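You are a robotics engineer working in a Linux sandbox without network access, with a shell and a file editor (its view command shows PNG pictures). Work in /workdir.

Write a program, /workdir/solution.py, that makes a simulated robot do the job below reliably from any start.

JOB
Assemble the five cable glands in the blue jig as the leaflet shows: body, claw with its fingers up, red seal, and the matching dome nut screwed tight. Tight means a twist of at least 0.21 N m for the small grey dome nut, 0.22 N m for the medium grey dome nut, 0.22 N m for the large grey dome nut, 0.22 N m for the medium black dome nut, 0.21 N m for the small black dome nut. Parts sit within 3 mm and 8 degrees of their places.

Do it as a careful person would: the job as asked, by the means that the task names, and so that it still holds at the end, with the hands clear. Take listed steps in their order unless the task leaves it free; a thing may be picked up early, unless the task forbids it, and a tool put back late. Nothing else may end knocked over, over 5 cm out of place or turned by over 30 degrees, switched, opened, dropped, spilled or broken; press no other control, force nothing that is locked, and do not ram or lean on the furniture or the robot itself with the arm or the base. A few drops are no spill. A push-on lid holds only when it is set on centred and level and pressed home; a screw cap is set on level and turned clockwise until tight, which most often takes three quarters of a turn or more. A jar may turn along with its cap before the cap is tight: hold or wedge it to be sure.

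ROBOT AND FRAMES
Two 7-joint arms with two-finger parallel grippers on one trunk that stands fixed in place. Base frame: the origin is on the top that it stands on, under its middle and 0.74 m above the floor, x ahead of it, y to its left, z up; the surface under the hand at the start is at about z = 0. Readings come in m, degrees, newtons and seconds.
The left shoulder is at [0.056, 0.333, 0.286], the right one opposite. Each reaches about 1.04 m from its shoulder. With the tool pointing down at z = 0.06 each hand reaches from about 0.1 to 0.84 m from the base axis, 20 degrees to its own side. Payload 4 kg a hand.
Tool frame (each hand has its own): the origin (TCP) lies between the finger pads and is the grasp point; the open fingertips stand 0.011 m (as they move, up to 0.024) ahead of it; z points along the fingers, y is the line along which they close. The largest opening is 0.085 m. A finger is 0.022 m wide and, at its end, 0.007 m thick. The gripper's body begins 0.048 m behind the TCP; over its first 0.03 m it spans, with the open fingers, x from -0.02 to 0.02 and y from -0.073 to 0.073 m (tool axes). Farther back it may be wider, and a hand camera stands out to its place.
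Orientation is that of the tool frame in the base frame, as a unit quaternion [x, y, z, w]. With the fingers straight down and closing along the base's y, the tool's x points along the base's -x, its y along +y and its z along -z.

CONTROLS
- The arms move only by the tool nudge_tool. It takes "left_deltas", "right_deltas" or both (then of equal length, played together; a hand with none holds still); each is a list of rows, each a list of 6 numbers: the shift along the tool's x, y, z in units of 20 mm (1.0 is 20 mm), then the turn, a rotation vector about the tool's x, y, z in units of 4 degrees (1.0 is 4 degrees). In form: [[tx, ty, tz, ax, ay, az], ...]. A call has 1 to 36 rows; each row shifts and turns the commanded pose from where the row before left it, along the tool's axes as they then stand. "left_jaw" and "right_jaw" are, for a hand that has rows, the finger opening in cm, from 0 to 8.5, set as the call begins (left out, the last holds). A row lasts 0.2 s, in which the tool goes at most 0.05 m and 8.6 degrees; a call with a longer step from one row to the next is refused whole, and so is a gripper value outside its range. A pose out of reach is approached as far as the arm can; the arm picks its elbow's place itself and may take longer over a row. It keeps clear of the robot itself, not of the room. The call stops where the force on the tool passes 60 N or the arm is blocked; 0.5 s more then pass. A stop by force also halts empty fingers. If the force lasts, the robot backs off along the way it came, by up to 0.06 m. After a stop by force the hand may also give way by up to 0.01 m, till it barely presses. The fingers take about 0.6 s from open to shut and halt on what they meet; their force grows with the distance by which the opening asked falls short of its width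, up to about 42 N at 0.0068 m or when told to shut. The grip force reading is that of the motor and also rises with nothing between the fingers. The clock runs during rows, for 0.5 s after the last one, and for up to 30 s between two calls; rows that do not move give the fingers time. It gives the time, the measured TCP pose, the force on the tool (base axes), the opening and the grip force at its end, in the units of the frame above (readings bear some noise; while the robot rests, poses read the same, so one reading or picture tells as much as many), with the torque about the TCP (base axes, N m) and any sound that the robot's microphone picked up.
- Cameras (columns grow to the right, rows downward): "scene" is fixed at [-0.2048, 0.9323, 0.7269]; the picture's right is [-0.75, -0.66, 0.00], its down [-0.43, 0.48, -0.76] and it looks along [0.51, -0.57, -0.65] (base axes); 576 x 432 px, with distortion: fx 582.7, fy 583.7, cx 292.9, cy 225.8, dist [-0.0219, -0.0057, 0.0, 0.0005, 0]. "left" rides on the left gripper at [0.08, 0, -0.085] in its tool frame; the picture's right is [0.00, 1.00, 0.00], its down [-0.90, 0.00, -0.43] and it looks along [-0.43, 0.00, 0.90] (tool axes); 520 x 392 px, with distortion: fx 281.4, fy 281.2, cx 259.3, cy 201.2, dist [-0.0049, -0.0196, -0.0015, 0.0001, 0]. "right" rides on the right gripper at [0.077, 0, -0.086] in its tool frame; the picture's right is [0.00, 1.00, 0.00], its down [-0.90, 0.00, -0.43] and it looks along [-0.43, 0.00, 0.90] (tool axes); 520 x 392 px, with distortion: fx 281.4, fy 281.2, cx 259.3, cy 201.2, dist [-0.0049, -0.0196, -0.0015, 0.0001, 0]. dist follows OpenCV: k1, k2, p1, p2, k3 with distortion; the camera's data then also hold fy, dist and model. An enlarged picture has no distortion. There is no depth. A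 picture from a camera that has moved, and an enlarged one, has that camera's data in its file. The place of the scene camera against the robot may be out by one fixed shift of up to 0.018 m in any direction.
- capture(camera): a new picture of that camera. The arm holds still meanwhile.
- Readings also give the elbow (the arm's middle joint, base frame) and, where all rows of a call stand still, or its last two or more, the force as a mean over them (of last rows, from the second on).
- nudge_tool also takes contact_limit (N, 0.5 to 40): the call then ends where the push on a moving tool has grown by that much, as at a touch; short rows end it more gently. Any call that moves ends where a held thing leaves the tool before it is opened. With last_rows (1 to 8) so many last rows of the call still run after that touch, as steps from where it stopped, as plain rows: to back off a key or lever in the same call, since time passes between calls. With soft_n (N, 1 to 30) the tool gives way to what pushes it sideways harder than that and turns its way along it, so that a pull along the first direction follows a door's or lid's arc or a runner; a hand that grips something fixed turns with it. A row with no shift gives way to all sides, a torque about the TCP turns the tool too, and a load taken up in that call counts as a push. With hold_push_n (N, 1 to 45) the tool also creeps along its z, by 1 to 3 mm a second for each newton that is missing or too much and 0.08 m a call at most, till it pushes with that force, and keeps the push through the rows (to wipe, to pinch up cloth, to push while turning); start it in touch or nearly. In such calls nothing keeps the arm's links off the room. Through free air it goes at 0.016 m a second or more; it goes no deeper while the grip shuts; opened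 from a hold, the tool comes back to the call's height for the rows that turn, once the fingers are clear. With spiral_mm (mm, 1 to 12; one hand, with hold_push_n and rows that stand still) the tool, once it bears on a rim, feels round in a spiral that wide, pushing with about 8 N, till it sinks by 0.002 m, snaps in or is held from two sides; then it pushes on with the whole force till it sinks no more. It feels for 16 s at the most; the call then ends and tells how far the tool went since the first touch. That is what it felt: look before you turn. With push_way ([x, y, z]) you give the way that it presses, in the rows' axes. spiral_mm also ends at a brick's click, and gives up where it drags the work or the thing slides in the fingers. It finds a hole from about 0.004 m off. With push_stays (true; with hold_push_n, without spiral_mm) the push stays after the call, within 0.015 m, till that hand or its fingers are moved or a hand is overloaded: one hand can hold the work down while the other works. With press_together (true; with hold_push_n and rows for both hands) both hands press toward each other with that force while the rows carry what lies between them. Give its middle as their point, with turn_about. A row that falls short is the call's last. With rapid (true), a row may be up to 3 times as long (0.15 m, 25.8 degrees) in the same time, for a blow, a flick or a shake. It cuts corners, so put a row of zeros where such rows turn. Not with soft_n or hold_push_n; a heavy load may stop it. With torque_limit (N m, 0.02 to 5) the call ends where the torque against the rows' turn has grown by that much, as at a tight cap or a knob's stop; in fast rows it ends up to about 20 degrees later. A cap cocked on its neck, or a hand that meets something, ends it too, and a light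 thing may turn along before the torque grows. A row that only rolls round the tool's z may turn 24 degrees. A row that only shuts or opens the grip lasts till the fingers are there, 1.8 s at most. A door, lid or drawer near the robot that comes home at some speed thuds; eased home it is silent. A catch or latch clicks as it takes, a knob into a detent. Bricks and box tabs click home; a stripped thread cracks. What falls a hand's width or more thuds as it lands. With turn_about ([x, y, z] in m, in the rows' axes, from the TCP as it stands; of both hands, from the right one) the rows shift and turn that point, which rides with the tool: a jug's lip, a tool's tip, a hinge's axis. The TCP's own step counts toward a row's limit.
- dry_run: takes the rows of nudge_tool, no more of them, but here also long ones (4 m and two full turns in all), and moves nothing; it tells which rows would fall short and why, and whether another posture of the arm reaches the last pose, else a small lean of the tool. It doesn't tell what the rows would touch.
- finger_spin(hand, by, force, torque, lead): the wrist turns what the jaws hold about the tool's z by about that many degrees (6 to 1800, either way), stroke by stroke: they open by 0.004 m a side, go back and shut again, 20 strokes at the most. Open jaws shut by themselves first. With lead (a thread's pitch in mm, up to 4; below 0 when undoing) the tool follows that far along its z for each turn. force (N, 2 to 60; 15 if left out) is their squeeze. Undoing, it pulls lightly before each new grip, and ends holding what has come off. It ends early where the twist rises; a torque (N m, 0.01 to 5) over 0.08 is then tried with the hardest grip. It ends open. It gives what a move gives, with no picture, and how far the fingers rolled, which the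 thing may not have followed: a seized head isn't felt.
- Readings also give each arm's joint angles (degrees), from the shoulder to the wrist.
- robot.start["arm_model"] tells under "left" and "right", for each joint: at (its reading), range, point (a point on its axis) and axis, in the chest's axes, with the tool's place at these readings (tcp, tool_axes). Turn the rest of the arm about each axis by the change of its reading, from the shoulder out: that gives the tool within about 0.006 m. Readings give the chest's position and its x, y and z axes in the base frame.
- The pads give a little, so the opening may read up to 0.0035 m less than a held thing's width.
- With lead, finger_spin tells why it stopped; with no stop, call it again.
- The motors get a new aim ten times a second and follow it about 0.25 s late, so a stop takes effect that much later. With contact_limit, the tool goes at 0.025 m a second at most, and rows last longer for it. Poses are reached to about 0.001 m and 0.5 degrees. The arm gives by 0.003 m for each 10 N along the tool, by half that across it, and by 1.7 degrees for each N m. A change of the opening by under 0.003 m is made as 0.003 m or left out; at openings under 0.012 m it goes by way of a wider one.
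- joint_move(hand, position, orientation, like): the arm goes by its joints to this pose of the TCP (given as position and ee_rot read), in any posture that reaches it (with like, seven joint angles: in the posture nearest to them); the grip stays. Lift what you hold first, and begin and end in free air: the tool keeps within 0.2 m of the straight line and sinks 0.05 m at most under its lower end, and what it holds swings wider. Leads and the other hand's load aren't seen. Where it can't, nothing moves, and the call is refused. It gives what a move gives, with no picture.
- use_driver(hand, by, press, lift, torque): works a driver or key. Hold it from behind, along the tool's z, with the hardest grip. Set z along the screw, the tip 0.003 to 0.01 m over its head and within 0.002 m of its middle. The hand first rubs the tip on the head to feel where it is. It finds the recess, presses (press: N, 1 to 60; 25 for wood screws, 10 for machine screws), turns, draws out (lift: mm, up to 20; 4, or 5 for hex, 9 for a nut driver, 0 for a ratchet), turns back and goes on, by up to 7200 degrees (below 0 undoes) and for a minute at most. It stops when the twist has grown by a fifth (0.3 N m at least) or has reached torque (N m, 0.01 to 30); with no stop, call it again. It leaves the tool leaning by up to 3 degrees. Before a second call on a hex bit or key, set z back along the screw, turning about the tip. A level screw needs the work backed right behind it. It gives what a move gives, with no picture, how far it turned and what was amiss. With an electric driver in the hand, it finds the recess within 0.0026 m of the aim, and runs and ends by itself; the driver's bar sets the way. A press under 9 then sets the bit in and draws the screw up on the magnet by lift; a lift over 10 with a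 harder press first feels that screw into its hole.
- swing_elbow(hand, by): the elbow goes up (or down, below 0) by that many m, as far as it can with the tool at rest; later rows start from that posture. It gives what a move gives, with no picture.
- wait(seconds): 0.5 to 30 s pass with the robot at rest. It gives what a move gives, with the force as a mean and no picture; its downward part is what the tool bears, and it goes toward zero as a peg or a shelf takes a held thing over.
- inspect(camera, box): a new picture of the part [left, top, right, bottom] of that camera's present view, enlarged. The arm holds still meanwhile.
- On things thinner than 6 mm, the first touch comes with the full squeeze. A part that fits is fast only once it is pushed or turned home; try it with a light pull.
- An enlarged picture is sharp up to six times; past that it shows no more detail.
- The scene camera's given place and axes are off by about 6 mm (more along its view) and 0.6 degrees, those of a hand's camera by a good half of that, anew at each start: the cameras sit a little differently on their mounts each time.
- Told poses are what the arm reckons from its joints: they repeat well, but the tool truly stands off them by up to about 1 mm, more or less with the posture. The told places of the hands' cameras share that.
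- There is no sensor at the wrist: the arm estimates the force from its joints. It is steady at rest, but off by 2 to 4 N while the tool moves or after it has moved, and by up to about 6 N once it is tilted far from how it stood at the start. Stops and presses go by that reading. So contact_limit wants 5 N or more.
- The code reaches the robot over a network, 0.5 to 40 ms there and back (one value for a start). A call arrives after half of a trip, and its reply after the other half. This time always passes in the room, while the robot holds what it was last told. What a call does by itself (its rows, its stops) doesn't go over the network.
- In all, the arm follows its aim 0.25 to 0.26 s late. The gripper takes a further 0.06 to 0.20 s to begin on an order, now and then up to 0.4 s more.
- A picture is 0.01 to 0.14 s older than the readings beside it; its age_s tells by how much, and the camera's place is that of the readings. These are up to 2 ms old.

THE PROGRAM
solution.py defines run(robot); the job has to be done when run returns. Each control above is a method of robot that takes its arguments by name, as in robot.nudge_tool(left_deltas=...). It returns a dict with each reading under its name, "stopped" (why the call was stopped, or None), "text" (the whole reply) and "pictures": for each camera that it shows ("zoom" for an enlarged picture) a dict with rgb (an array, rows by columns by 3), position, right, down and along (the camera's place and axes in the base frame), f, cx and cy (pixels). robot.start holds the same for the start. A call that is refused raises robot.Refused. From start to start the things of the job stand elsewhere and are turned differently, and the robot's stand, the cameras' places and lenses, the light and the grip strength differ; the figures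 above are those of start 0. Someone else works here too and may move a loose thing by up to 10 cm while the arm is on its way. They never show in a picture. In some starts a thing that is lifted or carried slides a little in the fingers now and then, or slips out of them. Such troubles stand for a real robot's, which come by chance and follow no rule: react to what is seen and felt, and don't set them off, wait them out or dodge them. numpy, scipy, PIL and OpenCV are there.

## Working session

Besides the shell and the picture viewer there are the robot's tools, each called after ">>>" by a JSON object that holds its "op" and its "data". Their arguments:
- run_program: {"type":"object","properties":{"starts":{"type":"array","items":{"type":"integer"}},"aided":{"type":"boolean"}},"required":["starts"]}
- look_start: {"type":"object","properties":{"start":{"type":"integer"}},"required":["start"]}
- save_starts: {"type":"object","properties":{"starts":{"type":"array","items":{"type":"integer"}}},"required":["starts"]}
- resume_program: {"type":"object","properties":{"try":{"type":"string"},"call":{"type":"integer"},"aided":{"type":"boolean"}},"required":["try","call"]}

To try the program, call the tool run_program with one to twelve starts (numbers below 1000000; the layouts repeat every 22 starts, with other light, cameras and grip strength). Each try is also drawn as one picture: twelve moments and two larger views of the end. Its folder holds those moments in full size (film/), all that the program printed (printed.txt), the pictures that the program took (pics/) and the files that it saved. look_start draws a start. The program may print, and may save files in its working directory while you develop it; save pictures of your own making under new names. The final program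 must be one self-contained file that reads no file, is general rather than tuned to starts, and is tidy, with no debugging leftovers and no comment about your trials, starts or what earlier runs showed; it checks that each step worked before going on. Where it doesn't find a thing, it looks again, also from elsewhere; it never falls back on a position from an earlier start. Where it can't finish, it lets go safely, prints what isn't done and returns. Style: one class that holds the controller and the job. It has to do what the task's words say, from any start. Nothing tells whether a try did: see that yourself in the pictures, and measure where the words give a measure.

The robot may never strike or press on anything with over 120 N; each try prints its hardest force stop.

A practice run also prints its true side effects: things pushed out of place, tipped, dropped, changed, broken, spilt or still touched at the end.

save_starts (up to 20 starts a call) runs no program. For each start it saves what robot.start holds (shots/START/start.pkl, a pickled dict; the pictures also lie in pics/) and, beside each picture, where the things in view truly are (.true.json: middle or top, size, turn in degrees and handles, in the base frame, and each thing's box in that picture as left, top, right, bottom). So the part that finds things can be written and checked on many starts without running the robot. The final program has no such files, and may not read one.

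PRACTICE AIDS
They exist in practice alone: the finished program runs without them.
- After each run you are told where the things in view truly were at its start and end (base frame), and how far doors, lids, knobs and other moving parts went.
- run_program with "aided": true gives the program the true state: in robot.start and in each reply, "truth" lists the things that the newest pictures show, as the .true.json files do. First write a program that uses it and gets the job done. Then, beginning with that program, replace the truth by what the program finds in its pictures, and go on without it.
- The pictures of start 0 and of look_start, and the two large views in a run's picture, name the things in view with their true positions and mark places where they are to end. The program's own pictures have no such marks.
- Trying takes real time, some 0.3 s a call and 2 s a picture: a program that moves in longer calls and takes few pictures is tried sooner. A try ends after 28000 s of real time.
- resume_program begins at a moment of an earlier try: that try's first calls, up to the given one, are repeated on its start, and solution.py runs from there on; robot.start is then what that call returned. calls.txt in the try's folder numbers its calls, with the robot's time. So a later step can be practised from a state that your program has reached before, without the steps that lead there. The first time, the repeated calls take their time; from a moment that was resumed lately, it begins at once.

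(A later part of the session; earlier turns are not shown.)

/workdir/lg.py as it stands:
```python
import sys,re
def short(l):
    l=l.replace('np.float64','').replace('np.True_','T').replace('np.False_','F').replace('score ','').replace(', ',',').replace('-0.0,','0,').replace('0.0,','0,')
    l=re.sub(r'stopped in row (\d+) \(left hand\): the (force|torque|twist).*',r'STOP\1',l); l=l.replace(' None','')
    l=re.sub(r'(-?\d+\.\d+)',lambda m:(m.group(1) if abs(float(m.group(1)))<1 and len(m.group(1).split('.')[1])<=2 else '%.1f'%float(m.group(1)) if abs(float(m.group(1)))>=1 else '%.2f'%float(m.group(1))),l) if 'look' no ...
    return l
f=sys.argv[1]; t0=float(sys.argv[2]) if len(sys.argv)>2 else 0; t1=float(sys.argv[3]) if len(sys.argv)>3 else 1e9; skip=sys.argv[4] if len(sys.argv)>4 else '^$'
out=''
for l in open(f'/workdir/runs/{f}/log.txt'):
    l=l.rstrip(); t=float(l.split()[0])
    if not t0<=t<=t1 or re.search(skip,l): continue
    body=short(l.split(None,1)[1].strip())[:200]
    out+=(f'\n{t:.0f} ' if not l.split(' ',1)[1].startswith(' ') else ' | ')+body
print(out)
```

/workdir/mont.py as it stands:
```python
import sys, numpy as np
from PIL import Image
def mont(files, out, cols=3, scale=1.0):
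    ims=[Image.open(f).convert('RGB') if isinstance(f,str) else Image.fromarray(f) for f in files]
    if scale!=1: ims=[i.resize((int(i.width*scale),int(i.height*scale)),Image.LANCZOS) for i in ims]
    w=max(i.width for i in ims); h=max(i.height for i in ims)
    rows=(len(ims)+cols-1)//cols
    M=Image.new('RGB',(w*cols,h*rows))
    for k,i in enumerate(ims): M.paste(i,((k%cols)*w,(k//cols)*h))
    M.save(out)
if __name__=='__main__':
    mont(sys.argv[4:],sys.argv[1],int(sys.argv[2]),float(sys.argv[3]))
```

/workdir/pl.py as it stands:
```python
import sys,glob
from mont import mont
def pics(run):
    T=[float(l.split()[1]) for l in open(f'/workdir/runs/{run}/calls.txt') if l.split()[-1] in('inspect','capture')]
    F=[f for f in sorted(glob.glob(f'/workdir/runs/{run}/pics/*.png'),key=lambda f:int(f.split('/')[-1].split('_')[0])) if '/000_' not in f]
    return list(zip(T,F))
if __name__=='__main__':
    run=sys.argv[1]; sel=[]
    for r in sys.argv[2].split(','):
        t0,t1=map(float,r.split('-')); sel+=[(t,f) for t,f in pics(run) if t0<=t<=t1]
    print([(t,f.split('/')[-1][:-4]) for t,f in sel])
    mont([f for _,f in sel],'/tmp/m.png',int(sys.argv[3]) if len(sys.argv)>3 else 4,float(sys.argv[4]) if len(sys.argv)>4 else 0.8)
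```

>>> {"op": "run_program", "data": {"starts": [33,34,25,29,30,38,23,24]}}

```text
start 33: the program ran to its end; ended at 1382 s after 869 calls; force stops 0; side effects: none; picture: runs/024_start33/film.png
truly, at the start (base frame, m): small grey gland body middle [0.369, 0.407, 0.015], turned 59.0 degrees; small claw middle [0.244, 0.58, 0.009], turned -31.0 degrees; medium grey gland body middle [0.468, 0.555, 0.015], turned -60.0 degrees; medium claw middle [0.153, 0.259, 0.009], turned -58.0 degrees; medium seal middle [0.432, 0.057, 0.008], turned 147.0 degrees; large grey gland body middle [0.432, 0.253, 0.015], turned -79.0 degrees; large claw middle [0.168, 0.492, 0.009], turned -162.0 degrees; large seal middle [0.203, 0.09, 0.008], turned -69.0 degrees; medium black gland body middle [0.08, 0.44, 0.015], turned -129.0 degrees; medium claw middle [0.166, 0.378, 0.009], turned -160.0 degrees; small black gland body middle [0.55, 0.029, 0.015], turned 154.0 degrees; small claw middle [0.42, 0.411, 0.009], turned 94.0 degrees; small seal middle [0.199, 0.142, 0.008], turned -96.0 degrees; small grey dome nut middle [0.375, 0.484, 0.012], turned 110.0 degrees; medium grey dome nut middle [0.42, -0.029, 0.012], turned 71.0 degrees; large grey dome nut middle [0.422, 0.13, 0.012], turned -5.0 degrees
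truly, at the end (base frame, m): small grey gland body middle [0.292, 0.449, 0.021], turned 89.0 degrees; small claw middle [0.292, 0.14, 0.035], turned -156.0 degrees; small seal middle [0.292, 0.141, 0.04], turned -61.0 degrees; medium grey gland body middle [0.292, 0.372, 0.021], turned -91.0 degrees; medium claw middle [0.293, 0.373, 0.035], turned -30.0 degrees; medium seal middle [0.293, 0.372, 0.04], turned -166.0 degrees; large grey gland body middle [0.292, 0.295, 0.021], turned -90.0 degrees; large claw middle [0.293, 0.295, 0.035], turned 122.0 degrees; large seal middle [0.294, 0.294, 0.04], turned -28.0 degrees; medium black gland body middle [0.292, 0.218, 0.021], turned -31.0 degrees; medium claw middle [0.292, 0.218, 0.035], turned 119.0 degrees; medium seal middle [0.292, 0.217, 0.04], turned 62.0 degrees; small black gland body middle [0.292, 0.141, 0.021], turned -92.0 degrees; small claw middle [0.292, 0.448, 0.035], turned 143.0 degrees; small seal middle [0.292, 0.449, 0.04], turned -33.0 degrees; small grey dome nut middle [0.292, 0.449, 0.04], turned 69.0 degrees

start 34: the program ran to its end; ended at 3305 s after 1625 calls; force stops 1, the hardest at 60 N; side effects: none; picture: runs/024_start34/film.png
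truly, at the start (base frame, m): small grey gland body middle [0.146, 0.267, 0.015], turned -94.0 degrees; small claw middle [0.209, 0.345, 0.009], turned -43.0 degrees; small seal middle [0.145, 0.367, 0.008], turned -93.0 degrees; medium grey gland body middle [0.43, 0.471, 0.015], turned -166.0 degrees; medium seal middle [0.342, 0.074, 0.008], turned 178.0 degrees; large grey gland body middle [0.388, 0.295, 0.015], turned -65.0 degrees; large claw middle [0.32, 0.565, 0.009], turned -52.0 degrees; large seal middle [0.208, 0.066, 0.008], turned 121.0 degrees; medium black gland body middle [0.039, 0.429, 0.015], turned 23.0 degrees; medium claw middle [0.44, 0.539, 0.009], turned 81.0 degrees; medium seal middle [0.06, 0.232, 0.008], turned -38.0 degrees; small black gland body middle [0.136, 0.023, 0.015], turned -73.0 degrees; small claw middle [0.132, 0.327, 0.009], turned -153.0 degrees; small seal middle [0.451, 0.062, 0.008], turned 12.0 degrees; small grey dome nut middle [0.51, 0.552, 0.012], turned 24.0 degrees; medium grey dome nut middle [0.205, 0.185, 0.012], turned 44.0 degrees
truly, at the end (base frame, m): small grey gland body middle [0.292, 0.449, 0.021], turned -32.0 degrees; small seal middle [0.145, 0.367, 0.008], turned -93.0 degrees; medium grey gland body middle [0.292, 0.372, 0.021], turned 150.0 degrees; medium claw middle [0.291, 0.218, 0.035], turned 130.0 degrees; medium seal middle [0.293, 0.372, 0.04], turned -133.0 degrees; large grey gland body middle [0.292, 0.295, 0.021], turned -90.0 degrees; large seal middle [0.293, 0.294, 0.04], turned 165.0 degrees; medium black gland body middle [0.292, 0.218, 0.021], turned -91.0 degrees; medium claw middle [0.293, 0.372, 0.035], turned 48.0 degrees; medium seal middle [0.291, 0.218,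 0.04], turned 72.0 degrees; small black gland body middle [0.292, 0.141, 0.021], turned -89.0 degrees; small claw middle [0.132, 0.327, 0.009], turned -153.0 degrees; small seal middle [0.291, 0.449, 0.04], turned 59.0 degrees; small grey dome nut middle [0.292, 0.449, 0.04], turned -96.0 degrees; medium grey dome nut middle [0.292, 0.372, 0.04], turned 77.0 degrees; large grey dome nut middle [0.292, 0.295, 0.04], turned -132.0 degrees

start 25: the program ran to its end; ended at 1144 s after 765 calls; force stops 0; side effects: none; picture: runs/024_start25/film.png
truly, at the start (base frame, m): small grey gland body middle [0.38, 0.223, 0.015], turned -176.0 degrees; small claw middle [0.348, 0.504, 0.009], turned -126.0 degrees; small seal middle [0.38, 0.079, 0.008], turned -103.0 degrees; medium grey gland body middle [0.281, 0.548, 0.015], turned -95.0 degrees; medium claw middle [0.123, 0.269, 0.009], turned -20.0 degrees; medium seal middle [0.186, 0.248, 0.008], turned -133.0 degrees; large grey gland body middle [0.174, 0.375, 0.015], turned -130.0 degrees; large claw middle [0.403, 0.555, 0.009], turned 66.0 degrees; large seal middle [0.042, 0.117, 0.008], turned -137.0 degrees; medium black gland body middle [0.377, 0.4, 0.015], turned -158.0 degrees; medium seal middle [0.169, 0.165, 0.008], turned 108.0 degrees; small black gland body middle [0.401, 0.161, 0.015], turned 150.0 degrees; small claw middle [0.193, 0.101, 0.009], turned -27.0 degrees; small seal middle [0.42, 0.018, 0.008], turned 133.0 degrees; small grey dome nut middle [0.455, 0.37, 0.012], turned -77.0 degrees; medium grey dome nut middle [0.491, 0.021, 0.012], turned 32.0 degrees
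truly, at the end (base frame, m): small grey gland body middle [0.292, 0.449, 0.021], turned -151.0 degrees; small seal middle [0.291, 0.449, 0.04], turned -49.0 degrees; medium grey gland body middle [0.292, 0.372, 0.021], turned -151.0 degrees; medium claw middle [0.291, 0.219, 0.035], turned 29.0 degrees; medium seal middle [0.293, 0.371, 0.04], turned -85.0 degrees; large grey gland body middle [0.292, 0.295, 0.021], turned -150.0 degrees; large claw middle [0.293, 0.295, 0.035], turned 22.0 degrees; large seal middle [0.293, 0.295, 0.04], turned -123.0 degrees; medium black gland body middle [0.292, 0.218, 0.021], turned 150.0 degrees; medium claw middle [0.292, 0.371, 0.035], turned -120.0 degrees; medium seal middle [0.29, 0.219, 0.04], turned 132.0 degrees; small black gland body middle [0.292, 0.141, 0.021], turned 148.0 degrees; small claw middle [0.292, 0.142, 0.035], turned -21.0 degrees; small seal middle [0.291, 0.142, 0.04], turned 124.0 degrees; small grey dome nut middle [0.292, 0.449, 0.04], turned -47.0 degrees; medium grey dome nut middle [0.292, 0.372, 0.04], turned 131.0 degrees

start 29: the program ran to its end; ended at 1360 s after 891 calls; force stops 0; side effects: none; picture: runs/024_start29/film.png
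truly, at the start (base frame, m): small grey gland body middle [0.081, 0.247, 0.015], turned -179.0 degrees; small seal middle [0.367, 0.4, 0.008], turned 61.0 degrees; medium claw middle [0.157, 0.272, 0.009], turned -150.0 degrees; medium seal middle [0.381, 0.232, 0.008], turned 25.0 degrees; large grey gland body middle [0.443, 0.568, 0.015], turned 97.0 degrees; large claw middle [0.421, 0.481, 0.009], turned 111.0 degrees; large seal middle [0.229, 0.052, 0.008], turned -87.0 degrees; medium black gland body middle [0.434, 0.15, 0.015], turned 86.0 degrees; medium claw middle [0.232, 0.548, 0.009], turned -102.0 degrees; medium seal middle [0.217, 0.205, 0.008], turned -127.0 degrees; small black gland body middle [0.374, 0.315, 0.015], turned 92.0 degrees; small claw middle [0.361, 0.516, 0.009], turned -68.0 degrees; small seal middle [0.016, 0.209, 0.008], turned 136.0 degrees; small grey dome nut middle [0.442, 0.41, 0.012], turned 159.0 degrees; medium grey dome nut middle [0.202, 0.126, 0.012], turned -132.0 degrees; large grey dome nut middle [0.2, 0.359, 0.012], turned 95.0 degrees
truly, at the end (base frame, m): small grey gland body middle [0.292, 0.449, 0.021], turned -32.0 degrees; small claw middle [0.293, 0.141, 0.035], turned 144.0 degrees; small seal middle [0.291, 0.45, 0.04], turned 73.0 degrees; medium grey gland body middle [0.292, 0.372, 0.021], turned -30.0 degrees; medium claw middle [0.292, 0.218, 0.035], turned -121.0 degrees; medium seal middle [0.293, 0.371, 0.04], turned 47.0 degrees; large grey gland body middle [0.292, 0.295, 0.021], turned 29.0 degrees; large claw middle [0.292, 0.294, 0.035], turned 79.0 degrees; large seal middle [0.292, 0.294, 0.04], turned -45.0 degrees; medium black gland body middle [0.292, 0.218, 0.021],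 turned 90.0 degrees; medium seal middle [0.293, 0.218, 0.04], turned -131.0 degrees; small black gland body middle [0.292, 0.141, 0.021], turned 27.0 degrees; small claw middle [0.292, 0.449, 0.035], turned -76.0 degrees; small seal middle [0.292, 0.141, 0.04], turned -111.0 degrees; small grey dome nut middle [0.292, 0.449, 0.04], turned 138.0 degrees; medium grey dome nut middle [0.292, 0.372, 0.04], turned -102.0 degrees

start 30: the program ran to its end; ended at 1139 s after 744 calls; force stops 0; side effects: none; picture: runs/024_start30/film.png
truly, at the start (base frame, m): small grey gland body middle [0.402, 0.231, 0.015], turned -127.0 degrees; small claw middle [0.428, 0.46, 0.009], turned 167.0 degrees; medium claw middle [0.379, 0.414, 0.009], turned -157.0 degrees; medium seal middle [0.345, 0.072, 0.008], turned 42.0 degrees; large grey gland body middle [0.019, 0.21, 0.015], turned -60.0 degrees; large claw middle [0.39, 0.33, 0.009], turned 91.0 degrees; large seal middle [0.546, -0.016, 0.008], turned 44.0 degrees; medium black gland body middle [0.239, 0.08, 0.015], turned -77.0 degrees; medium claw middle [0.446, 0.534, 0.009], turned 25.0 degrees; small black gland body middle [0.201, 0.208, 0.015], turned 63.0 degrees; small claw middle [0.359, 0.481, 0.009], turned 104.0 degrees; small grey dome nut middle [0.196, 0.446, 0.012], turned 72.0 degrees; medium grey dome nut middle [0.415, 0.127, 0.012], turned -93.0 degrees; large grey dome nut middle [0.19, 0.356, 0.012], turned 179.0 degrees; medium black dome nut middle [0.342, 0.539, 0.012], turned 111.0 degrees; small black dome nut middle [0.464, 0.024, 0.012], turned 114.0 degrees
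truly, at the end (base frame, m): small grey gland body middle [0.292, 0.449, 0.021], turned -92.0 degrees; small claw middle [0.292, 0.449, 0.035], turned 159.0 degrees; small seal middle [0.292, 0.14, 0.04], turned -150.0 degrees; medium grey gland body middle [0.292, 0.372, 0.021], turned 29.0 degrees; medium claw middle [0.293, 0.218, 0.035], turned 156.0 degrees; medium seal middle [0.293, 0.217, 0.04], turned 53.0 degrees; large grey gland body middle [0.292, 0.295, 0.021], turned 29.0 degrees; large claw middle [0.293, 0.295, 0.035], turned 68.0 degrees; large seal middle [0.293, 0.294, 0.04], turned -84.0 degrees; medium black gland body middle [0.292, 0.218, 0.021], turned -31.0 degrees; medium claw middle [0.293, 0.372, 0.035], turned -2.0 degrees; small black gland body middle [0.292, 0.141, 0.021], turned 88.0 degrees; small claw middle [0.292, 0.141, 0.035], turned 32.0 degrees; small seal middle [0.293, 0.449, 0.04], turned -22.0 degrees; small grey dome nut middle [0.292, 0.449, 0.04], turned 10.0 degrees; medium grey dome nut middle [0.292, 0.372, 0.04], turned -48.0 degrees

start 38: the program ran to its end; ended at 2455 s after 1247 calls; force stops 0; side effects: none; picture: runs/024_start38/film.png
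truly, at the start (base frame, m): small grey gland body middle [0.525, -0.01, 0.015], turned -26.0 degrees; small seal middle [0.05, 0.238, 0.008], turned -38.0 degrees; medium grey gland body middle [0.493, 0.547, 0.015], turned -78.0 degrees; medium claw middle [0.241, 0.567, 0.009], turned 122.0 degrees; medium seal middle [0.151, 0.26, 0.008], turned -61.0 degrees; large grey gland body middle [0.172, 0.474, 0.015], turned -54.0 degrees; large claw middle [0.167, 0.381, 0.009], turned -51.0 degrees; large seal middle [0.09, 0.166, 0.008], turned 147.0 degrees; medium black gland body middle [0.392, 0.492, 0.015], turned -122.0 degrees; medium claw middle [0.38, 0.219, 0.009], turned -30.0 degrees; medium seal middle [0.139, 0.317, 0.008], turned -119.0 degrees; small black gland body middle [0.431, 0.031, 0.015], turned 48.0 degrees; small claw middle [0.205, 0.317, 0.009], turned -39.0 degrees; small seal middle [0.121, 0.079, 0.008], turned -8.0 degrees; small grey dome nut middle [0.325, 0.501, 0.012], turned 92.0 degrees; medium grey dome nut middle [0.436, 0.111, 0.012], turned -60.0 degrees
truly, at the end (base frame, m): small grey gland body middle [0.292, 0.449, 0.021], turned -92.0 degrees; small claw middle [0.291, 0.142, 0.035], turned -5.0 degrees; small seal middle [0.291, 0.142, 0.04], turned 3.0 degrees; medium grey gland body middle [0.292, 0.372, 0.021], turned -151.0 degrees; medium seal middle [0.151, 0.26, 0.008], turned -61.0 degrees; large grey gland body middle [0.292, 0.295, 0.021], turned -89.0 degrees; large claw middle [0.292, 0.294, 0.035], turned -73.0 degrees; large seal middle [0.293, 0.294, 0.04], turned -143.0 degrees; medium black gland body middle [0.292, 0.218, 0.021], turned -149.0 degrees; medium claw middle [0.458, 0.025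, 0.014], turned 150.0 degrees; medium seal middle [0.294, 0.372, 0.04], turned -85.0 degrees; small black gland body middle [0.292, 0.141, 0.021], turned 27.0 degrees; small seal middle [0.293, 0.449, 0.04], turned 96.0 degrees; small grey dome nut middle [0.292, 0.449, 0.04], turned 21.0 degrees; medium grey dome nut middle [0.292, 0.372, 0.04], turned 13.0 degrees; large grey dome nut middle [0.292, 0.295, 0.04], turned -127.0 degrees

start 23: the program ran to its end; ended at 2435 s after 1308 calls; force stops 0; side effects: none; picture: runs/024_start23/film.png
truly, at the start (base frame, m): small grey gland body middle [0.442, 0.634, 0.015], turned -70.0 degrees; small claw middle [0.463, 0.709, 0.009], turned -36.0 degrees; small seal middle [0.464, 0.174, 0.008], turned -141.0 degrees; medium grey gland body middle [0.448, 0.459, 0.015], turned 59.0 degrees; medium claw middle [0.316, 0.686, 0.009], turned -162.0 degrees; medium seal middle [0.339, 0.207, 0.008], turned 51.0 degrees; large grey gland body middle [0.356, 0.438, 0.015], turned -131.0 degrees; large claw middle [0.137, 0.709, 0.009], turned 145.0 degrees; medium claw middle [0.432, 0.533, 0.009], turned -58.0 degrees; medium seal middle [0.197, 0.582, 0.008], turned -16.0 degrees; small black gland body middle [0.564, 0.203, 0.015], turned 42.0 degrees; small claw middle [0.384, 0.733, 0.009], turned 94.0 degrees; small seal middle [0.047, 0.439, 0.008], turned 5.0 degrees; small grey dome nut middle [0.088, 0.628, 0.012], turned 166.0 degrees; medium grey dome nut middle [0.438, 0.233, 0.012], turned -19.0 degrees; large grey dome nut middle [0.436, 0.345, 0.012], turned -162.0 degrees
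truly, at the end (base frame, m): small grey gland body middle [0.292, 0.599, 0.021], turned -31.0 degrees; small claw middle [0.291, 0.598, 0.035], turned -44.0 degrees; small seal middle [0.464, 0.174, 0.008], turned -141.0 degrees; medium grey gland body middle [0.292, 0.522, 0.021], turned 88.0 degrees; medium seal middle [0.291, 0.522, 0.04], turned 100.0 degrees; large grey gland body middle [0.292, 0.445, 0.021], turned -150.0 degrees; large seal middle [0.292, 0.444, 0.04], turned 11.0 degrees; medium black gland body middle [0.292, 0.368, 0.021], turned -150.0 degrees; medium claw middle [0.293, 0.368, 0.035], turned -98.0 degrees; small black gland body middle [0.292, 0.291, 0.021], turned 150.0 degrees; small claw middle [0.292, 0.291, 0.035], turned 35.0 degrees; small seal middle [0.292, 0.598, 0.04], turned -59.0 degrees; small grey dome nut middle [0.292, 0.599, 0.04], turned 92.0 degrees; medium grey dome nut middle [0.292, 0.522, 0.04], turned -21.0 degrees; large grey dome nut middle [0.292, 0.445, 0.04], turned -148.0 degrees; medium black dome nut middle [0.292, 0.368, 0.04], turned 62.0 degrees

start 24: the program ran to its end; ended at 1065 s after 786 calls; force stops 0; side effects: none; picture: runs/024_start24/film.png
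truly, at the start (base frame, m): small grey gland body middle [0.366, 0.384, 0.015], turned 6.0 degrees; small claw middle [0.008, 0.718, 0.009], turned -51.0 degrees; small seal middle [0.4, 0.281, 0.008], turned -27.0 degrees; medium grey gland body middle [0.44, 0.641, 0.015], turned 142.0 degrees; medium claw middle [0.151, 0.284, 0.009], turned 169.0 degrees; medium seal middle [0.364, 0.642, 0.008], turned 103.0 degrees; large grey gland body middle [0.352, 0.542, 0.015], turned -147.0 degrees; large claw middle [0.113, 0.482, 0.009], turned 64.0 degrees; large seal middle [0.194, 0.436, 0.008], turned -129.0 degrees; medium black gland body middle [0.119, 0.582, 0.015], turned -172.0 degrees; medium claw middle [0.096, 0.66, 0.009], turned 176.0 degrees; medium seal middle [0.198, 0.526, 0.008], turned 67.0 degrees; small black gland body middle [0.238, 0.281, 0.015], turned 5.0 degrees; small claw middle [0.185, 0.617, 0.009], turned -113.0 degrees; small seal middle [0.379, 0.327, 0.008], turned 106.0 degrees; small grey dome nut middle [0.164, 0.742, 0.012], turned 119.0 degrees
truly, at the end (base frame, m): small grey gland body middle [0.292, 0.649, 0.021], turned 29.0 degrees; small claw middle [0.292, 0.341, 0.035], turned -146.0 degrees; small seal middle [0.291, 0.648, 0.04], turned 45.0 degrees; medium grey gland body middle [0.292, 0.572, 0.021], turned 150.0 degrees; medium claw middle [0.291, 0.417, 0.035], turned -123.0 degrees; medium seal middle [0.291, 0.571, 0.04], turned 95.0 degrees; large grey gland body middle [0.292, 0.495, 0.021], turned -151.0 degrees; large claw middle [0.292, 0.495, 0.035], turned 12.0 degrees; large seal middle [0.293, 0.495, 0.04], turned -153.0 degrees; medium black gland body middle [0.292, 0.418, 0.021], turned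 150.0 degrees; small black gland body middle [0.292, 0.341, 0.021], turned 29.0 degrees; small claw middle [0.291, 0.648, 0.035], turned -134.0 degrees; small seal middle [0.291, 0.34, 0.04], turned 97.0 degrees; small grey dome nut middle [0.292, 0.649, 0.04], turned 32.0 degrees; medium grey dome nut middle [0.292, 0.572, 0.04], turned 163.0 degrees; large grey dome nut middle [0.292, 0.495, 0.04], turned -147.0 degrees
```

```bash
cd /workdir && cat > sm.sh <<'EOF'
#!/bin/sh
for d in runs/$1_start*; do echo "$(basename $d): tight $(grep -c 'TIGHT.*True$' $d/log.txt) fail $(grep -c 'STEP.*False$' $d/log.txt) setdown $(grep -c 'set down' $d/log.txt) mislaid $(grep -c MISLAID $d/log.txt) slips $(grep -c 'left the tool' $d/log.txt) rescue $(grep -c rescue $d/log.txt) t $(tail -1 $d/log.txt | cut -d' ' -f1)"; done
EOF
chmod +x sm.sh; ./sm.sh 024; python3 lg.py 024_start34 270 420 'refine|carry' | cut -c1-700
```

```text
024_start23: tight 4 fail 16 setdown 20 mislaid 5 slips 0 rescue 0 t 2433
024_start24: tight 4 fail 27 setdown 10 mislaid 3 slips 0 rescue 0 t 1063
024_start25: tight 5 fail 4 setdown 5 mislaid 0 slips 0 rescue 0 t 1143
024_start29: tight 5 fail 9 setdown 14 mislaid 3 slips 0 rescue 1 t 1359
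024_start30: tight 5 fail 3 setdown 3 mislaid 0 slips 0 rescue 0 t 1138
024_start33: tight 5 fail 9 setdown 14 mislaid 2 slips 0 rescue 0 t 1381
024_start34: tight 4 fail 10 setdown 13 mislaid 7 slips 0 rescue 16 t 3303
024_start38: tight 4 fail 13 setdown 18 mislaid 9 slips 2 rescue 34 t 2454
 | grip -0.4 23.1 0.63 [-0.18,-0.05] | track 0.69 0.8 | aside 17 | lower left -1.0 [-0.02,-0.06] [1.2,-1.6,1.8] | track 0.72 0.4 | seated body 0 0.71 [0.12,0.00] tilt 0.3 0.71
278 STEP body 0 False True
283 look body 0 [0.137,0.023] body0b:0.76 slant 1 | plan ('0.39',0.01,T,0) | hover 0.65 [0.08,0.16] | lower left -1.2 [-0.21,0.30] [1.2,-3.8,0.6] | grip -0.8 21.2 0.63 [0.11,0.06] | track 0.52 1.1 [0.08,0,0.59] [0,0.19,2.5] w -1.2 | track 0.51 2.5 [-1.4,0,1.6] [0.01,-0.37,1.4] w -1.2 | set down [0.402,0.265,0.044] tilt 0 lean 0 0.6 | track 0.55 1.1 [0.53,0,-0.32] [-0.01,0.49,1.8] w -1.2 | lower left -0.8 [-0.81,-0.29] [-0.2,-2.0,1.6] | track 0.70 1.0
308 STEP body 0 True False
309 look body 0 [0.401,0.265] body0b:0.76 slant 1 | plan ('0.23',0.01,T,0) | hover 0.68 [-0.11,-0.22] | lower left -0.4 [-0.01,-0.14] [0.1,-3.6,0.9] | grip -0.8 20.9 0.62 [-0.07,0.18] | track 0.64 0.6 | aside 6 | lower left -1.2 [-0.17,0.17] [-0.3,-0.1,2.6] | track 0.71 0.7 | seated body 0 0.62 [-0.40,0.14] tilt 0.3 0.60
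326 STEP body 0 True True
330 look claw 2 [0.319,0.566] claw2:0.71 slant 1 | plan ('0.37',0.01,T,-12) | hover 0.67 [-0.95,-0.07] | lower left 0.1 [0.29,-0.05] [-1.0,-1.2,1.5] | grip -0.6 16.4 0.61 [-1.3,-0.28] | track 0.47 0.4 [-0.15,0,0.31] [0,-0.06,0.0] w -0.6 | aside 21 | lower left 0.3 [-0.03,-0.28] [0.4,-1.0,2.2] | track 0.45 0.3 [0.05,0,0.24] [0,-0.10,0.0] w -0.6 | seated claw 2 0.63 [-0.33,0.61] tilt 0.1 0.63
348 STEP claw 2 False True
350 look claw 1 [0.44,0.539] claw1:0.75 slant 1 | plan ('0.37',0.01,T,-12) | hover 0.69 [-0.85,0.47] | lower left 0.2 [-0.30,-0.34] [0.8,0,2.8] | grip -1.0 18.2 0.53 [-2.2,-0.16] | track 0.70 0.2 | aside 20 | lower left 0.2 [-0.07,-0.20] [1.6,-0.1,2.2] | track 0.72 0.4 | seated claw 1 0.51 [-0.84,0.08] tilt 0.2 0.53
368 STEP claw 1 False True
372 look claw 1 [0.206,0.505] claw1:0.71 slant 11 | plan ('0.36',0.01,T,-12) | hover 0.70 [-0.57,-0.10] | lower left 0.0 [0.31,-0.14] [1.2,-0.4,0.7] | grip -0.6 17.1 0.58 [-1.0,-0.29] | track 0.46 0.3 [-0.27,0,-0.06] [0,-0.16,0.0] w -0.6 | aside 20 | lower left 0.1 [-0.09,0.00] [-1.5,-1.1,0.7] | track 0.30 15.4 [-7.1,0,6.8] [0,-27.4,-0.0] w -1.4 | seated claw 1 0.60 [-0.13,0.33] tilt 0.2 0.60
391 STEP claw 1 True True
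394 look claw 0 [0.132,0.327] seal0:0.84 seal1:0.84 slant 39
411 look claw 0 [0.209,0.345] claw0:0.79 slant 1 | plan ('1.2',0.01,T,-20)
```

```bash
cd /workdir && awk '$1>=391 && $1<=1000' runs/024_start34/log.txt | grep -vE "refine|carry|close|furniture|turn |hover|grip|aside|lower|track" | cut -c1-170 | head -50; python3 pl.py 024_start34 393-408 4 0.75
```

```text
391   seated claw 1 0.60 [-0.127, 0.328] tilt 0.2 0.60
391 STEP claw 1 True True
394 look claw 0 [0.132, 0.327] seal0:0.84 seal1:0.84 slant 39
411 look claw 0 [0.209, 0.345] claw0:0.79 slant 1
411   plan ('1.16', 0.014, np.True_, -20)
429   set down [0.406, 0.508, 0.035] tilt 0 lean -20 0.6
437 STEP claw 0 False False
439 look claw 0 [0.401, 0.506] claw0:0.68 slant 10
439   plan ('0.02', 0.014, np.True_, 0)
454   seated claw 0 0.58 [-0.429, 0.135] tilt 0.4 0.61
454 STEP claw 0 False True
491 survey nut0(0.509,0.552):0.93 nut0b(0.483,0.009):0.66 nut1b(0.394,0.394):0.78 nut1(0.206,0.185):0.84 nut2(0.404,0.167):0.86 seal0(0.452,0.063):0.89 seal0(0.145,0.368)
532 survey claw0(0.131,0.327):0.71 nut0(0.509,0.552):0.93 nut0b(0.483,0.009):0.65 nut1b(0.394,0.394):0.78 nut1(0.206,0.185):0.84 nut2(0.404,0.167):0.86 seal0(0.145,0.368)
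537 look claw 0 [0.131, 0.327] seal0:0.85 slant 39
548 look claw 0 [0.131, 0.327] seal0:0.85 seal1:0.84 seal0:0.41 slant 39
559 look claw 0 [0.13, 0.327] seal0:0.87 seal1:0.84 slant 39
570 look claw 0 [0.131, 0.327] seal0:0.85 seal1:0.84 seal0:0.40 slant 40
580 look claw 0 [0.13, 0.327] seal0:0.83 seal1:0.84 slant 39
592 look claw 0 [0.13, 0.326] seal0:0.82 seal1:0.84 slant 39
599   MISLAID claw 0 [0.13, 0.326, 0.0] None
599 STEP claw 0 True False
602 examine claw 0 [0.13, 0.326, 0.009] [([0.221, 0.225, 0.05], 129, 0.55), ([0.228, 0.237, 0.039], 51, 0.55), ([0.218, 0.199, 0.02], 129, 0.53)]
616   pinned [0.199, 0.184, 0.007] tilt 25 0.38 low 2.8
637   pinned [0.264, 0.284, 0.008] tilt 92 0.41 low -3.1
641 examine claw 0 [0.104, 0.218, 0.0] [([0.239, 0.129, 0.012], 75, 0.77), ([0.146, 0.355, 0.036], 7, 0.47), ([0.145, 0.35, 0.052], 149, 0.46)]
654   pinned [0.239, 0.128, 0.019] tilt 94 0.34 low 7.7
663   pinned [0.146, 0.368, 0.018] tilt 169 0.26 low -2.0
676   pinned [0.046, 0.072, 0.017] tilt 62 0.21 low 7.8
680 examine claw 0 [0.292, 0.276, 0.0] [([0.317, 0.36, 0.013], 78, 0.53), ([0.332, 0.159, 0.044], 86, 0.47), ([0.336, 0.275, 0.012], 84, 0.46)]
690   pinned [0.313, 0.362, 0.003] tilt 76 0.45 low -7.1
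702   pinned [0.35, 0.173, 0.038] tilt 83 0.29 low 28.4
714   pinned [0.305, 0.248, 0.002] tilt 72 0.37 low -7.5
720 examine claw 0 [0.081, 0.505, 0.0] [([0.082, 0.639, 0.042], 63, 0.53), ([0.15, 0.376, 0.038], 37, 0.46), ([0.146, 0.369, 0.006], 8, 0.43)]
728   pinned [0.079, 0.646, 0.023] tilt 63 0.31 low 14.0
740   pinned [0.142, 0.368, 0.016] tilt 173 0.27 low -2.7
744 examine claw 0 [0.291, 0.506, 0.0] [([0.317, 0.388, 0.011], 73, 0.66), ([0.298, 0.497, 0.037], 15, 0.56), ([0.292, 0.403, 0.017], 115, 0.5)]
756   pinned [0.299, 0.313, 0.007] tilt 112 0.44 low -9.3
766   pinned [0.273, 0.498, 0.07] tilt 91 0.34 low 59.8
781   pinned [0.24, 0.465, -0.006] tilt 78 0.32 low -15.4
788 examine claw 0 [0.082, 0.035, 0.0] [([0.192, -0.044, 0.044], 69, 0.62), ([0.2, -0.06, 0.012], 69, 0.59), ([0.211, -0.034, 0.012], 66, 0.51)]
798   pinned [0.228, -0.044, 0.015] tilt 115 0.23 low -1.6
806   pinned [0.231, -0.01, 0.025] tilt 67 0.40 low 15.8
824   pinned [0.037, 0.064, 0.013] tilt 87 0.25 low 2.6
827 examine claw 0 [0.292, 0.036, 0.0] [([0.275, -0.08, 0.022], 155, 0.61), ([0.274, -0.088, 0.006], 27, 0.57), ([0.28, -0.066, 0.054], 154, 0.51)]
840   pinned [0.277, -0.082, 0.023] tilt 161 0.40 low 2.8
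850   pinned [0.292, 0.143, 0.01] tilt 6 0.46 low 8.9
850   rescue None
850   plan ('8.01', 0.014, False, 0)
863   set down [0.372, 0.026, 0.033] tilt 0 lean 0 0.3
872 examine claw 0 [0.292, 0.142, 0.019] [([0.289, 0.145, 0.005], 11, 0.86), ([0.248, 0.124, 0.047], 105, 0.48), ([0.24, 0.126, 0.016], 106, 0.46)]
[(393.5, '334_zoom'), (396.4, '336_zoom'), (401.6, '339_zoom')]
```

View /tmp/m.png

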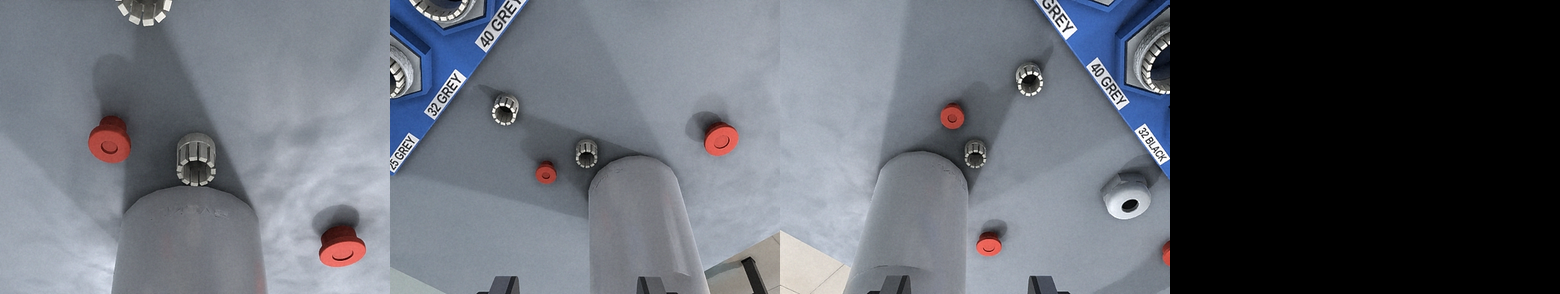

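```bash
cd /workdir && grep -E "STEP.*False$|MISLAID|RECOV|TIGHT" runs/024_start23/log.txt | cut -c1-70 | tr '\n' ';'; echo; echo; grep -E "STEP.*False$|MISLAID|RECOV|TIGHT" runs/024_start24/log.txt | cut -c1-70 | tr '\n' ';'; echo; echo;  grep -E "STEP.*False$|MISLAID|RECOV|TIGHT" runs/024_start38/log.txt | cut -c1-70 | tr '\n' ';'
```

```text
110 STEP body 1 False False;163 STEP body 1 True False;187 STEP body 1 True False;228 STEP body 0 False False;254 STEP body 0 False False;304   MISLAID body 0 [0.402, 0.445, 0.0] None;304 STEP body 0 True False;317 RECOVERED body 0 [0.4, 0.445, 0.0];345   MISLAID body 0 [0.405, 0.446, 0.002] None;345 STEP body 0 True False;357 RECOVERED body 0 [0.406, 0.447, 0.0];386 STEP body 0 True False;429 STEP claw 2 False False;486 STEP claw 1 True False;552 STEP claw 0 True False;571   MISLAID claw 0 [0.292, 0.291, 0.026] None;571 STEP claw 0 True False;997   MISLAID claw 0 [0.292, 0.291, 0.0] None;997 STEP claw 0 True False;1430   MISLAID claw 0 [0.292, 0.291, 0.0] None;1430 STEP claw 0 True False;1828 STEP seal 2 False False;1918 STEP seal 0 False False;2049 TIGHT 2 False True;2159 TIGHT 1 False True;2315 TIGHT 1 True True;2433 TIGHT 0 False True;

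154 STEP body 0 False False;265 STEP claw 1 True False;328   MISLAID claw 0 [0.399, 0.434, 0.002] None;328 STEP claw 0 True False;339 RECOVERED claw 0 [0.397, 0.433, 0.0];399 STEP seal 1 False False;455   MISLAID seal 0 [0.161, 0.614, -0.002] None;455 STEP seal 0 False False;466 RECOVERED seal 0 [0.16, 0.617, 0.0];492   MISLAID seal 0 [0.402, 0.645, -0.002] None;492 STEP seal 0 False False;503 RECOVERED seal 0 [0.401, 0.65, 0.0];659 TIGHT 2 False True;685 STEP nut 1 False False;800 TIGHT 1 False True;916 TIGHT 1 True True;1035 TIGHT 0 False True;1041 STEP nut 0 True False;1042 STEP nut 0 True False;1044 STEP nut 0 True False;1045 STEP nut 0 True False;1046 STEP nut 0 True False;1047 STEP nut 0 True False;1048 STEP nut 0 True False;1049 STEP nut 0 True False;1050 STEP nut 0 True False;1052 STEP nut 0 True False;1053 STEP nut 0 True False;1054 STEP nut 0 True False;1055 STEP nut 0 True False;1056 STEP nut 0 True False;1057 STEP nut 0 True False;1058 STEP nut 0 True False;1060 STEP nut 0 True False;1061 STEP nut 0 True False;1062 STEP nut 0 True False;1063 STEP nut 0 True False;

130 STEP body 1 False False;202   MISLAID body 0 [0.292, 0.449, 0.006] None;202 STEP body 0 False False;328   MISLAID body 0 [0.403, 0.476, 0.002] None;341 RECOVERED body 0 [0.402, 0.475, 0.0];418 STEP claw 2 False False;450   MISLAID claw 1 [0.36, 0.268, 0.056] stopped in row 4 (left hand);450 STEP claw 1 False False;494   MISLAID claw 1 [0.457, 0.018, 0.012] None;882   MISLAID claw 1 [0.292, 0.218, 0.0] None;882 STEP claw 1 True False;1145   MISLAID claw 1 [0.292, 0.218, 0.0] None;1145 STEP claw 1 True False;1393   MISLAID claw 1 [0.292, 0.218, 0.0] None;1393 STEP claw 1 True False;1610 STEP claw 0 False False;1683   MISLAID seal 2 [0.407, 0.477, 0.002] None;1683 STEP seal 2 False False;1694 RECOVERED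 seal 2 [0.406, 0.478, 0.0];1737 STEP seal 1 False False;1803 STEP seal 0 True False;1991 TIGHT 2 False True;2022 STEP nut 1 False False;2189 TIGHT 1 False True;2296 TIGHT 0 False True;2320   MISLAID nut 0 [0.199, 0.128, 0.065] stopped in row 8 (left hand;2320 STEP nut 0 True False;2334 RECOVERED nut 0 [0.222, 0.085, -0.0];2454 TIGHT 0 True True;
```

```bash
cd /workdir && python3 lg.py 024_start23 90 190 'refine|carry' | cut -c1-800; python3 lg.py 024_start23 553 610 'close' | cut -c1-800; python3 lg.py 024_start24 1036 1041 | cut -c1-300; python3 pl.py 024_start23 565-600 4 0.7
```

```text
 | hover 0.69 [-0.35,0.22] | lower left -0.5 [-0.05,-0.10] [0.5,-1.9,0.5] | grip -1.0 17.2 0.58 [-0.60,-0.02] | track 0.55 4.5 [-2.8,0,1.0] [-0.07,-7.5,-1.0] w -1.0 | set down [0.429,0.444,0.042] tilt 0 lean 7 0.7 | track 0.67 4.6 [2.9,0,-1.2] [-0.28,7.2,1.5] w -1.0 | set down [0.431,0.445,0.041] tilt 0 lean -0 0.3 | track 0.75 0.7 | lower left 0.5 [0.34,0.27] [-1.1,-1.0,3.6] | track 0.60 0.5
110 STEP body 1 False False
112 look body 1 [0.432,0.445] body1:0.88 slant 1 | plan ('0.16',0.01,T,0) | hover 0.68 [-0.15,0.41] | lower left -0.7 [0.16,-0.05] [0.6,-0.5,0.8] | grip -1.0 17.3 0.66 [-0.17,-0.06] | track 0.48 1.1 [-0.41,0,0.63] [0,-0.2,-1.1] w -1.0 | track 0.69 0.3 | aside 6 | lower left -0.8 [-0.34,-0.52] [1.0,-0.7,0.5] | track 0.66 0.6 | seated body 1 0.75 [0.06,0.22] tilt 0.4 0.74
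129 STEP body 1 False True
139 look body 1 [0.15,0.388] body1b:0.63 slant 8 | plan ('10.3',0.01,False,-30) | hover 0.61 [-0.04,0.23] | lower left -0.3 [-0.10,-0.07] [1.1,-1.2,0.1] | grip -1.0 17.4 0.61 [-0.13,-0.07] | set down [0.407,0.449,0.044] tilt 0 lean -30 0.8 | track 0.51 0.9 | lower left 0.9 [0.35,0.48] [0.4,-1.7,3.9] | track 0.68 0.5
163 STEP body 1 True False
166 look body 1 [0.402,0.445] body1b:0.70 slant 11 | plan ('0.55',0.01,T,-12) | hover 0.64 [0.04,0.24] | lower left 0.7 [-0.08,-0.03] [0.4,-1.0,0.1] | grip -1.0 17.2 0.57 [-0.38,-0.14] | track 0.53 2.8 [-1.6,0,1.8] [0.02,-2.2,0.11] w -1.0 | set down [0.406,0.446,0.046] tilt 0 lean -9 0.6 | track 0.65 2.8 [1.6,0,-1.7] [0.02,2.1,0.16] w -1.0 | set down [0.406,0.446,0.044] tilt 0 lean -12 0.3 | track 0.64 0.7 | lower left 0.1 [-0.56,0.01] [-0.2,-2.0,3.6] | track 0.66 0.6
187 STEP body 1 True False
188 look body 1 [0.401,0.445] body1b:0.65 slant 10 | plan ('0.55',0.01,T,-12)

554 look claw 0 [0.402,0.445] claw0:0.59 slant 10 | refine claw 0.69 [0.06,0.27] | plan ('0.36',0.01,T,-12) | hover 0.58 [-0.58,0.23] | lower left 0.1 [-0.11,0.12] [2.0,-0.3,0.1] | grip -1.3 17.6 0.49 [-1.4,-0.2] | carry 0 1 9 gap 0.02 | track 0.48 0.4 [0.14,0,-0.30] [0,0.21,0.0] w -1.3 | aside 16 | refine body 0.66 [-0.04,-0.09] | lower left 0.7 [-0.13,-0.24] [-1.2,0.4,1.3] | track 0.71 0.5 | seated claw 0 0.44 [-0.53,0.46] tilt 1.0 0.50 | MISLAID claw 0 [0.29,0.29,0.03]
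571 STEP claw 0 True False
573 examine claw 0 [0.29,0.29,0.04] [([0.28,0.14,0.01],68,0.6),([0.29,0.29,0.04],12,0.53),([0.33,0.27,0.04],94,0.51)] | pinned [0.28,0.12,0.00] tilt 118 0.29 low -13.3 | pinned [0.29,0.29,0.03] tilt 12 0.41 low 23.6 | pinned [0.33,0.28,0.04] tilt 96 0.34 low 31.4

1041 look nut 0 [0.56,0.242] nut0b:0.73 slant 2 | refine nut 0.73 [-0.12,0.43] | plan
1041 STEP nut 0 True False
[(565.7, '505_zoom'), (565.9, '506_zoom'), (568.9, '510_zoom'), (571.0, '513_zoom'), (573.2, '515_zoom'), (576.7, '518_zoom'), (581.4, '520_zoom'), (585.7, '522_zoom'), (592.0, '524_zoom'), (595.1, '526_zoom')]
```

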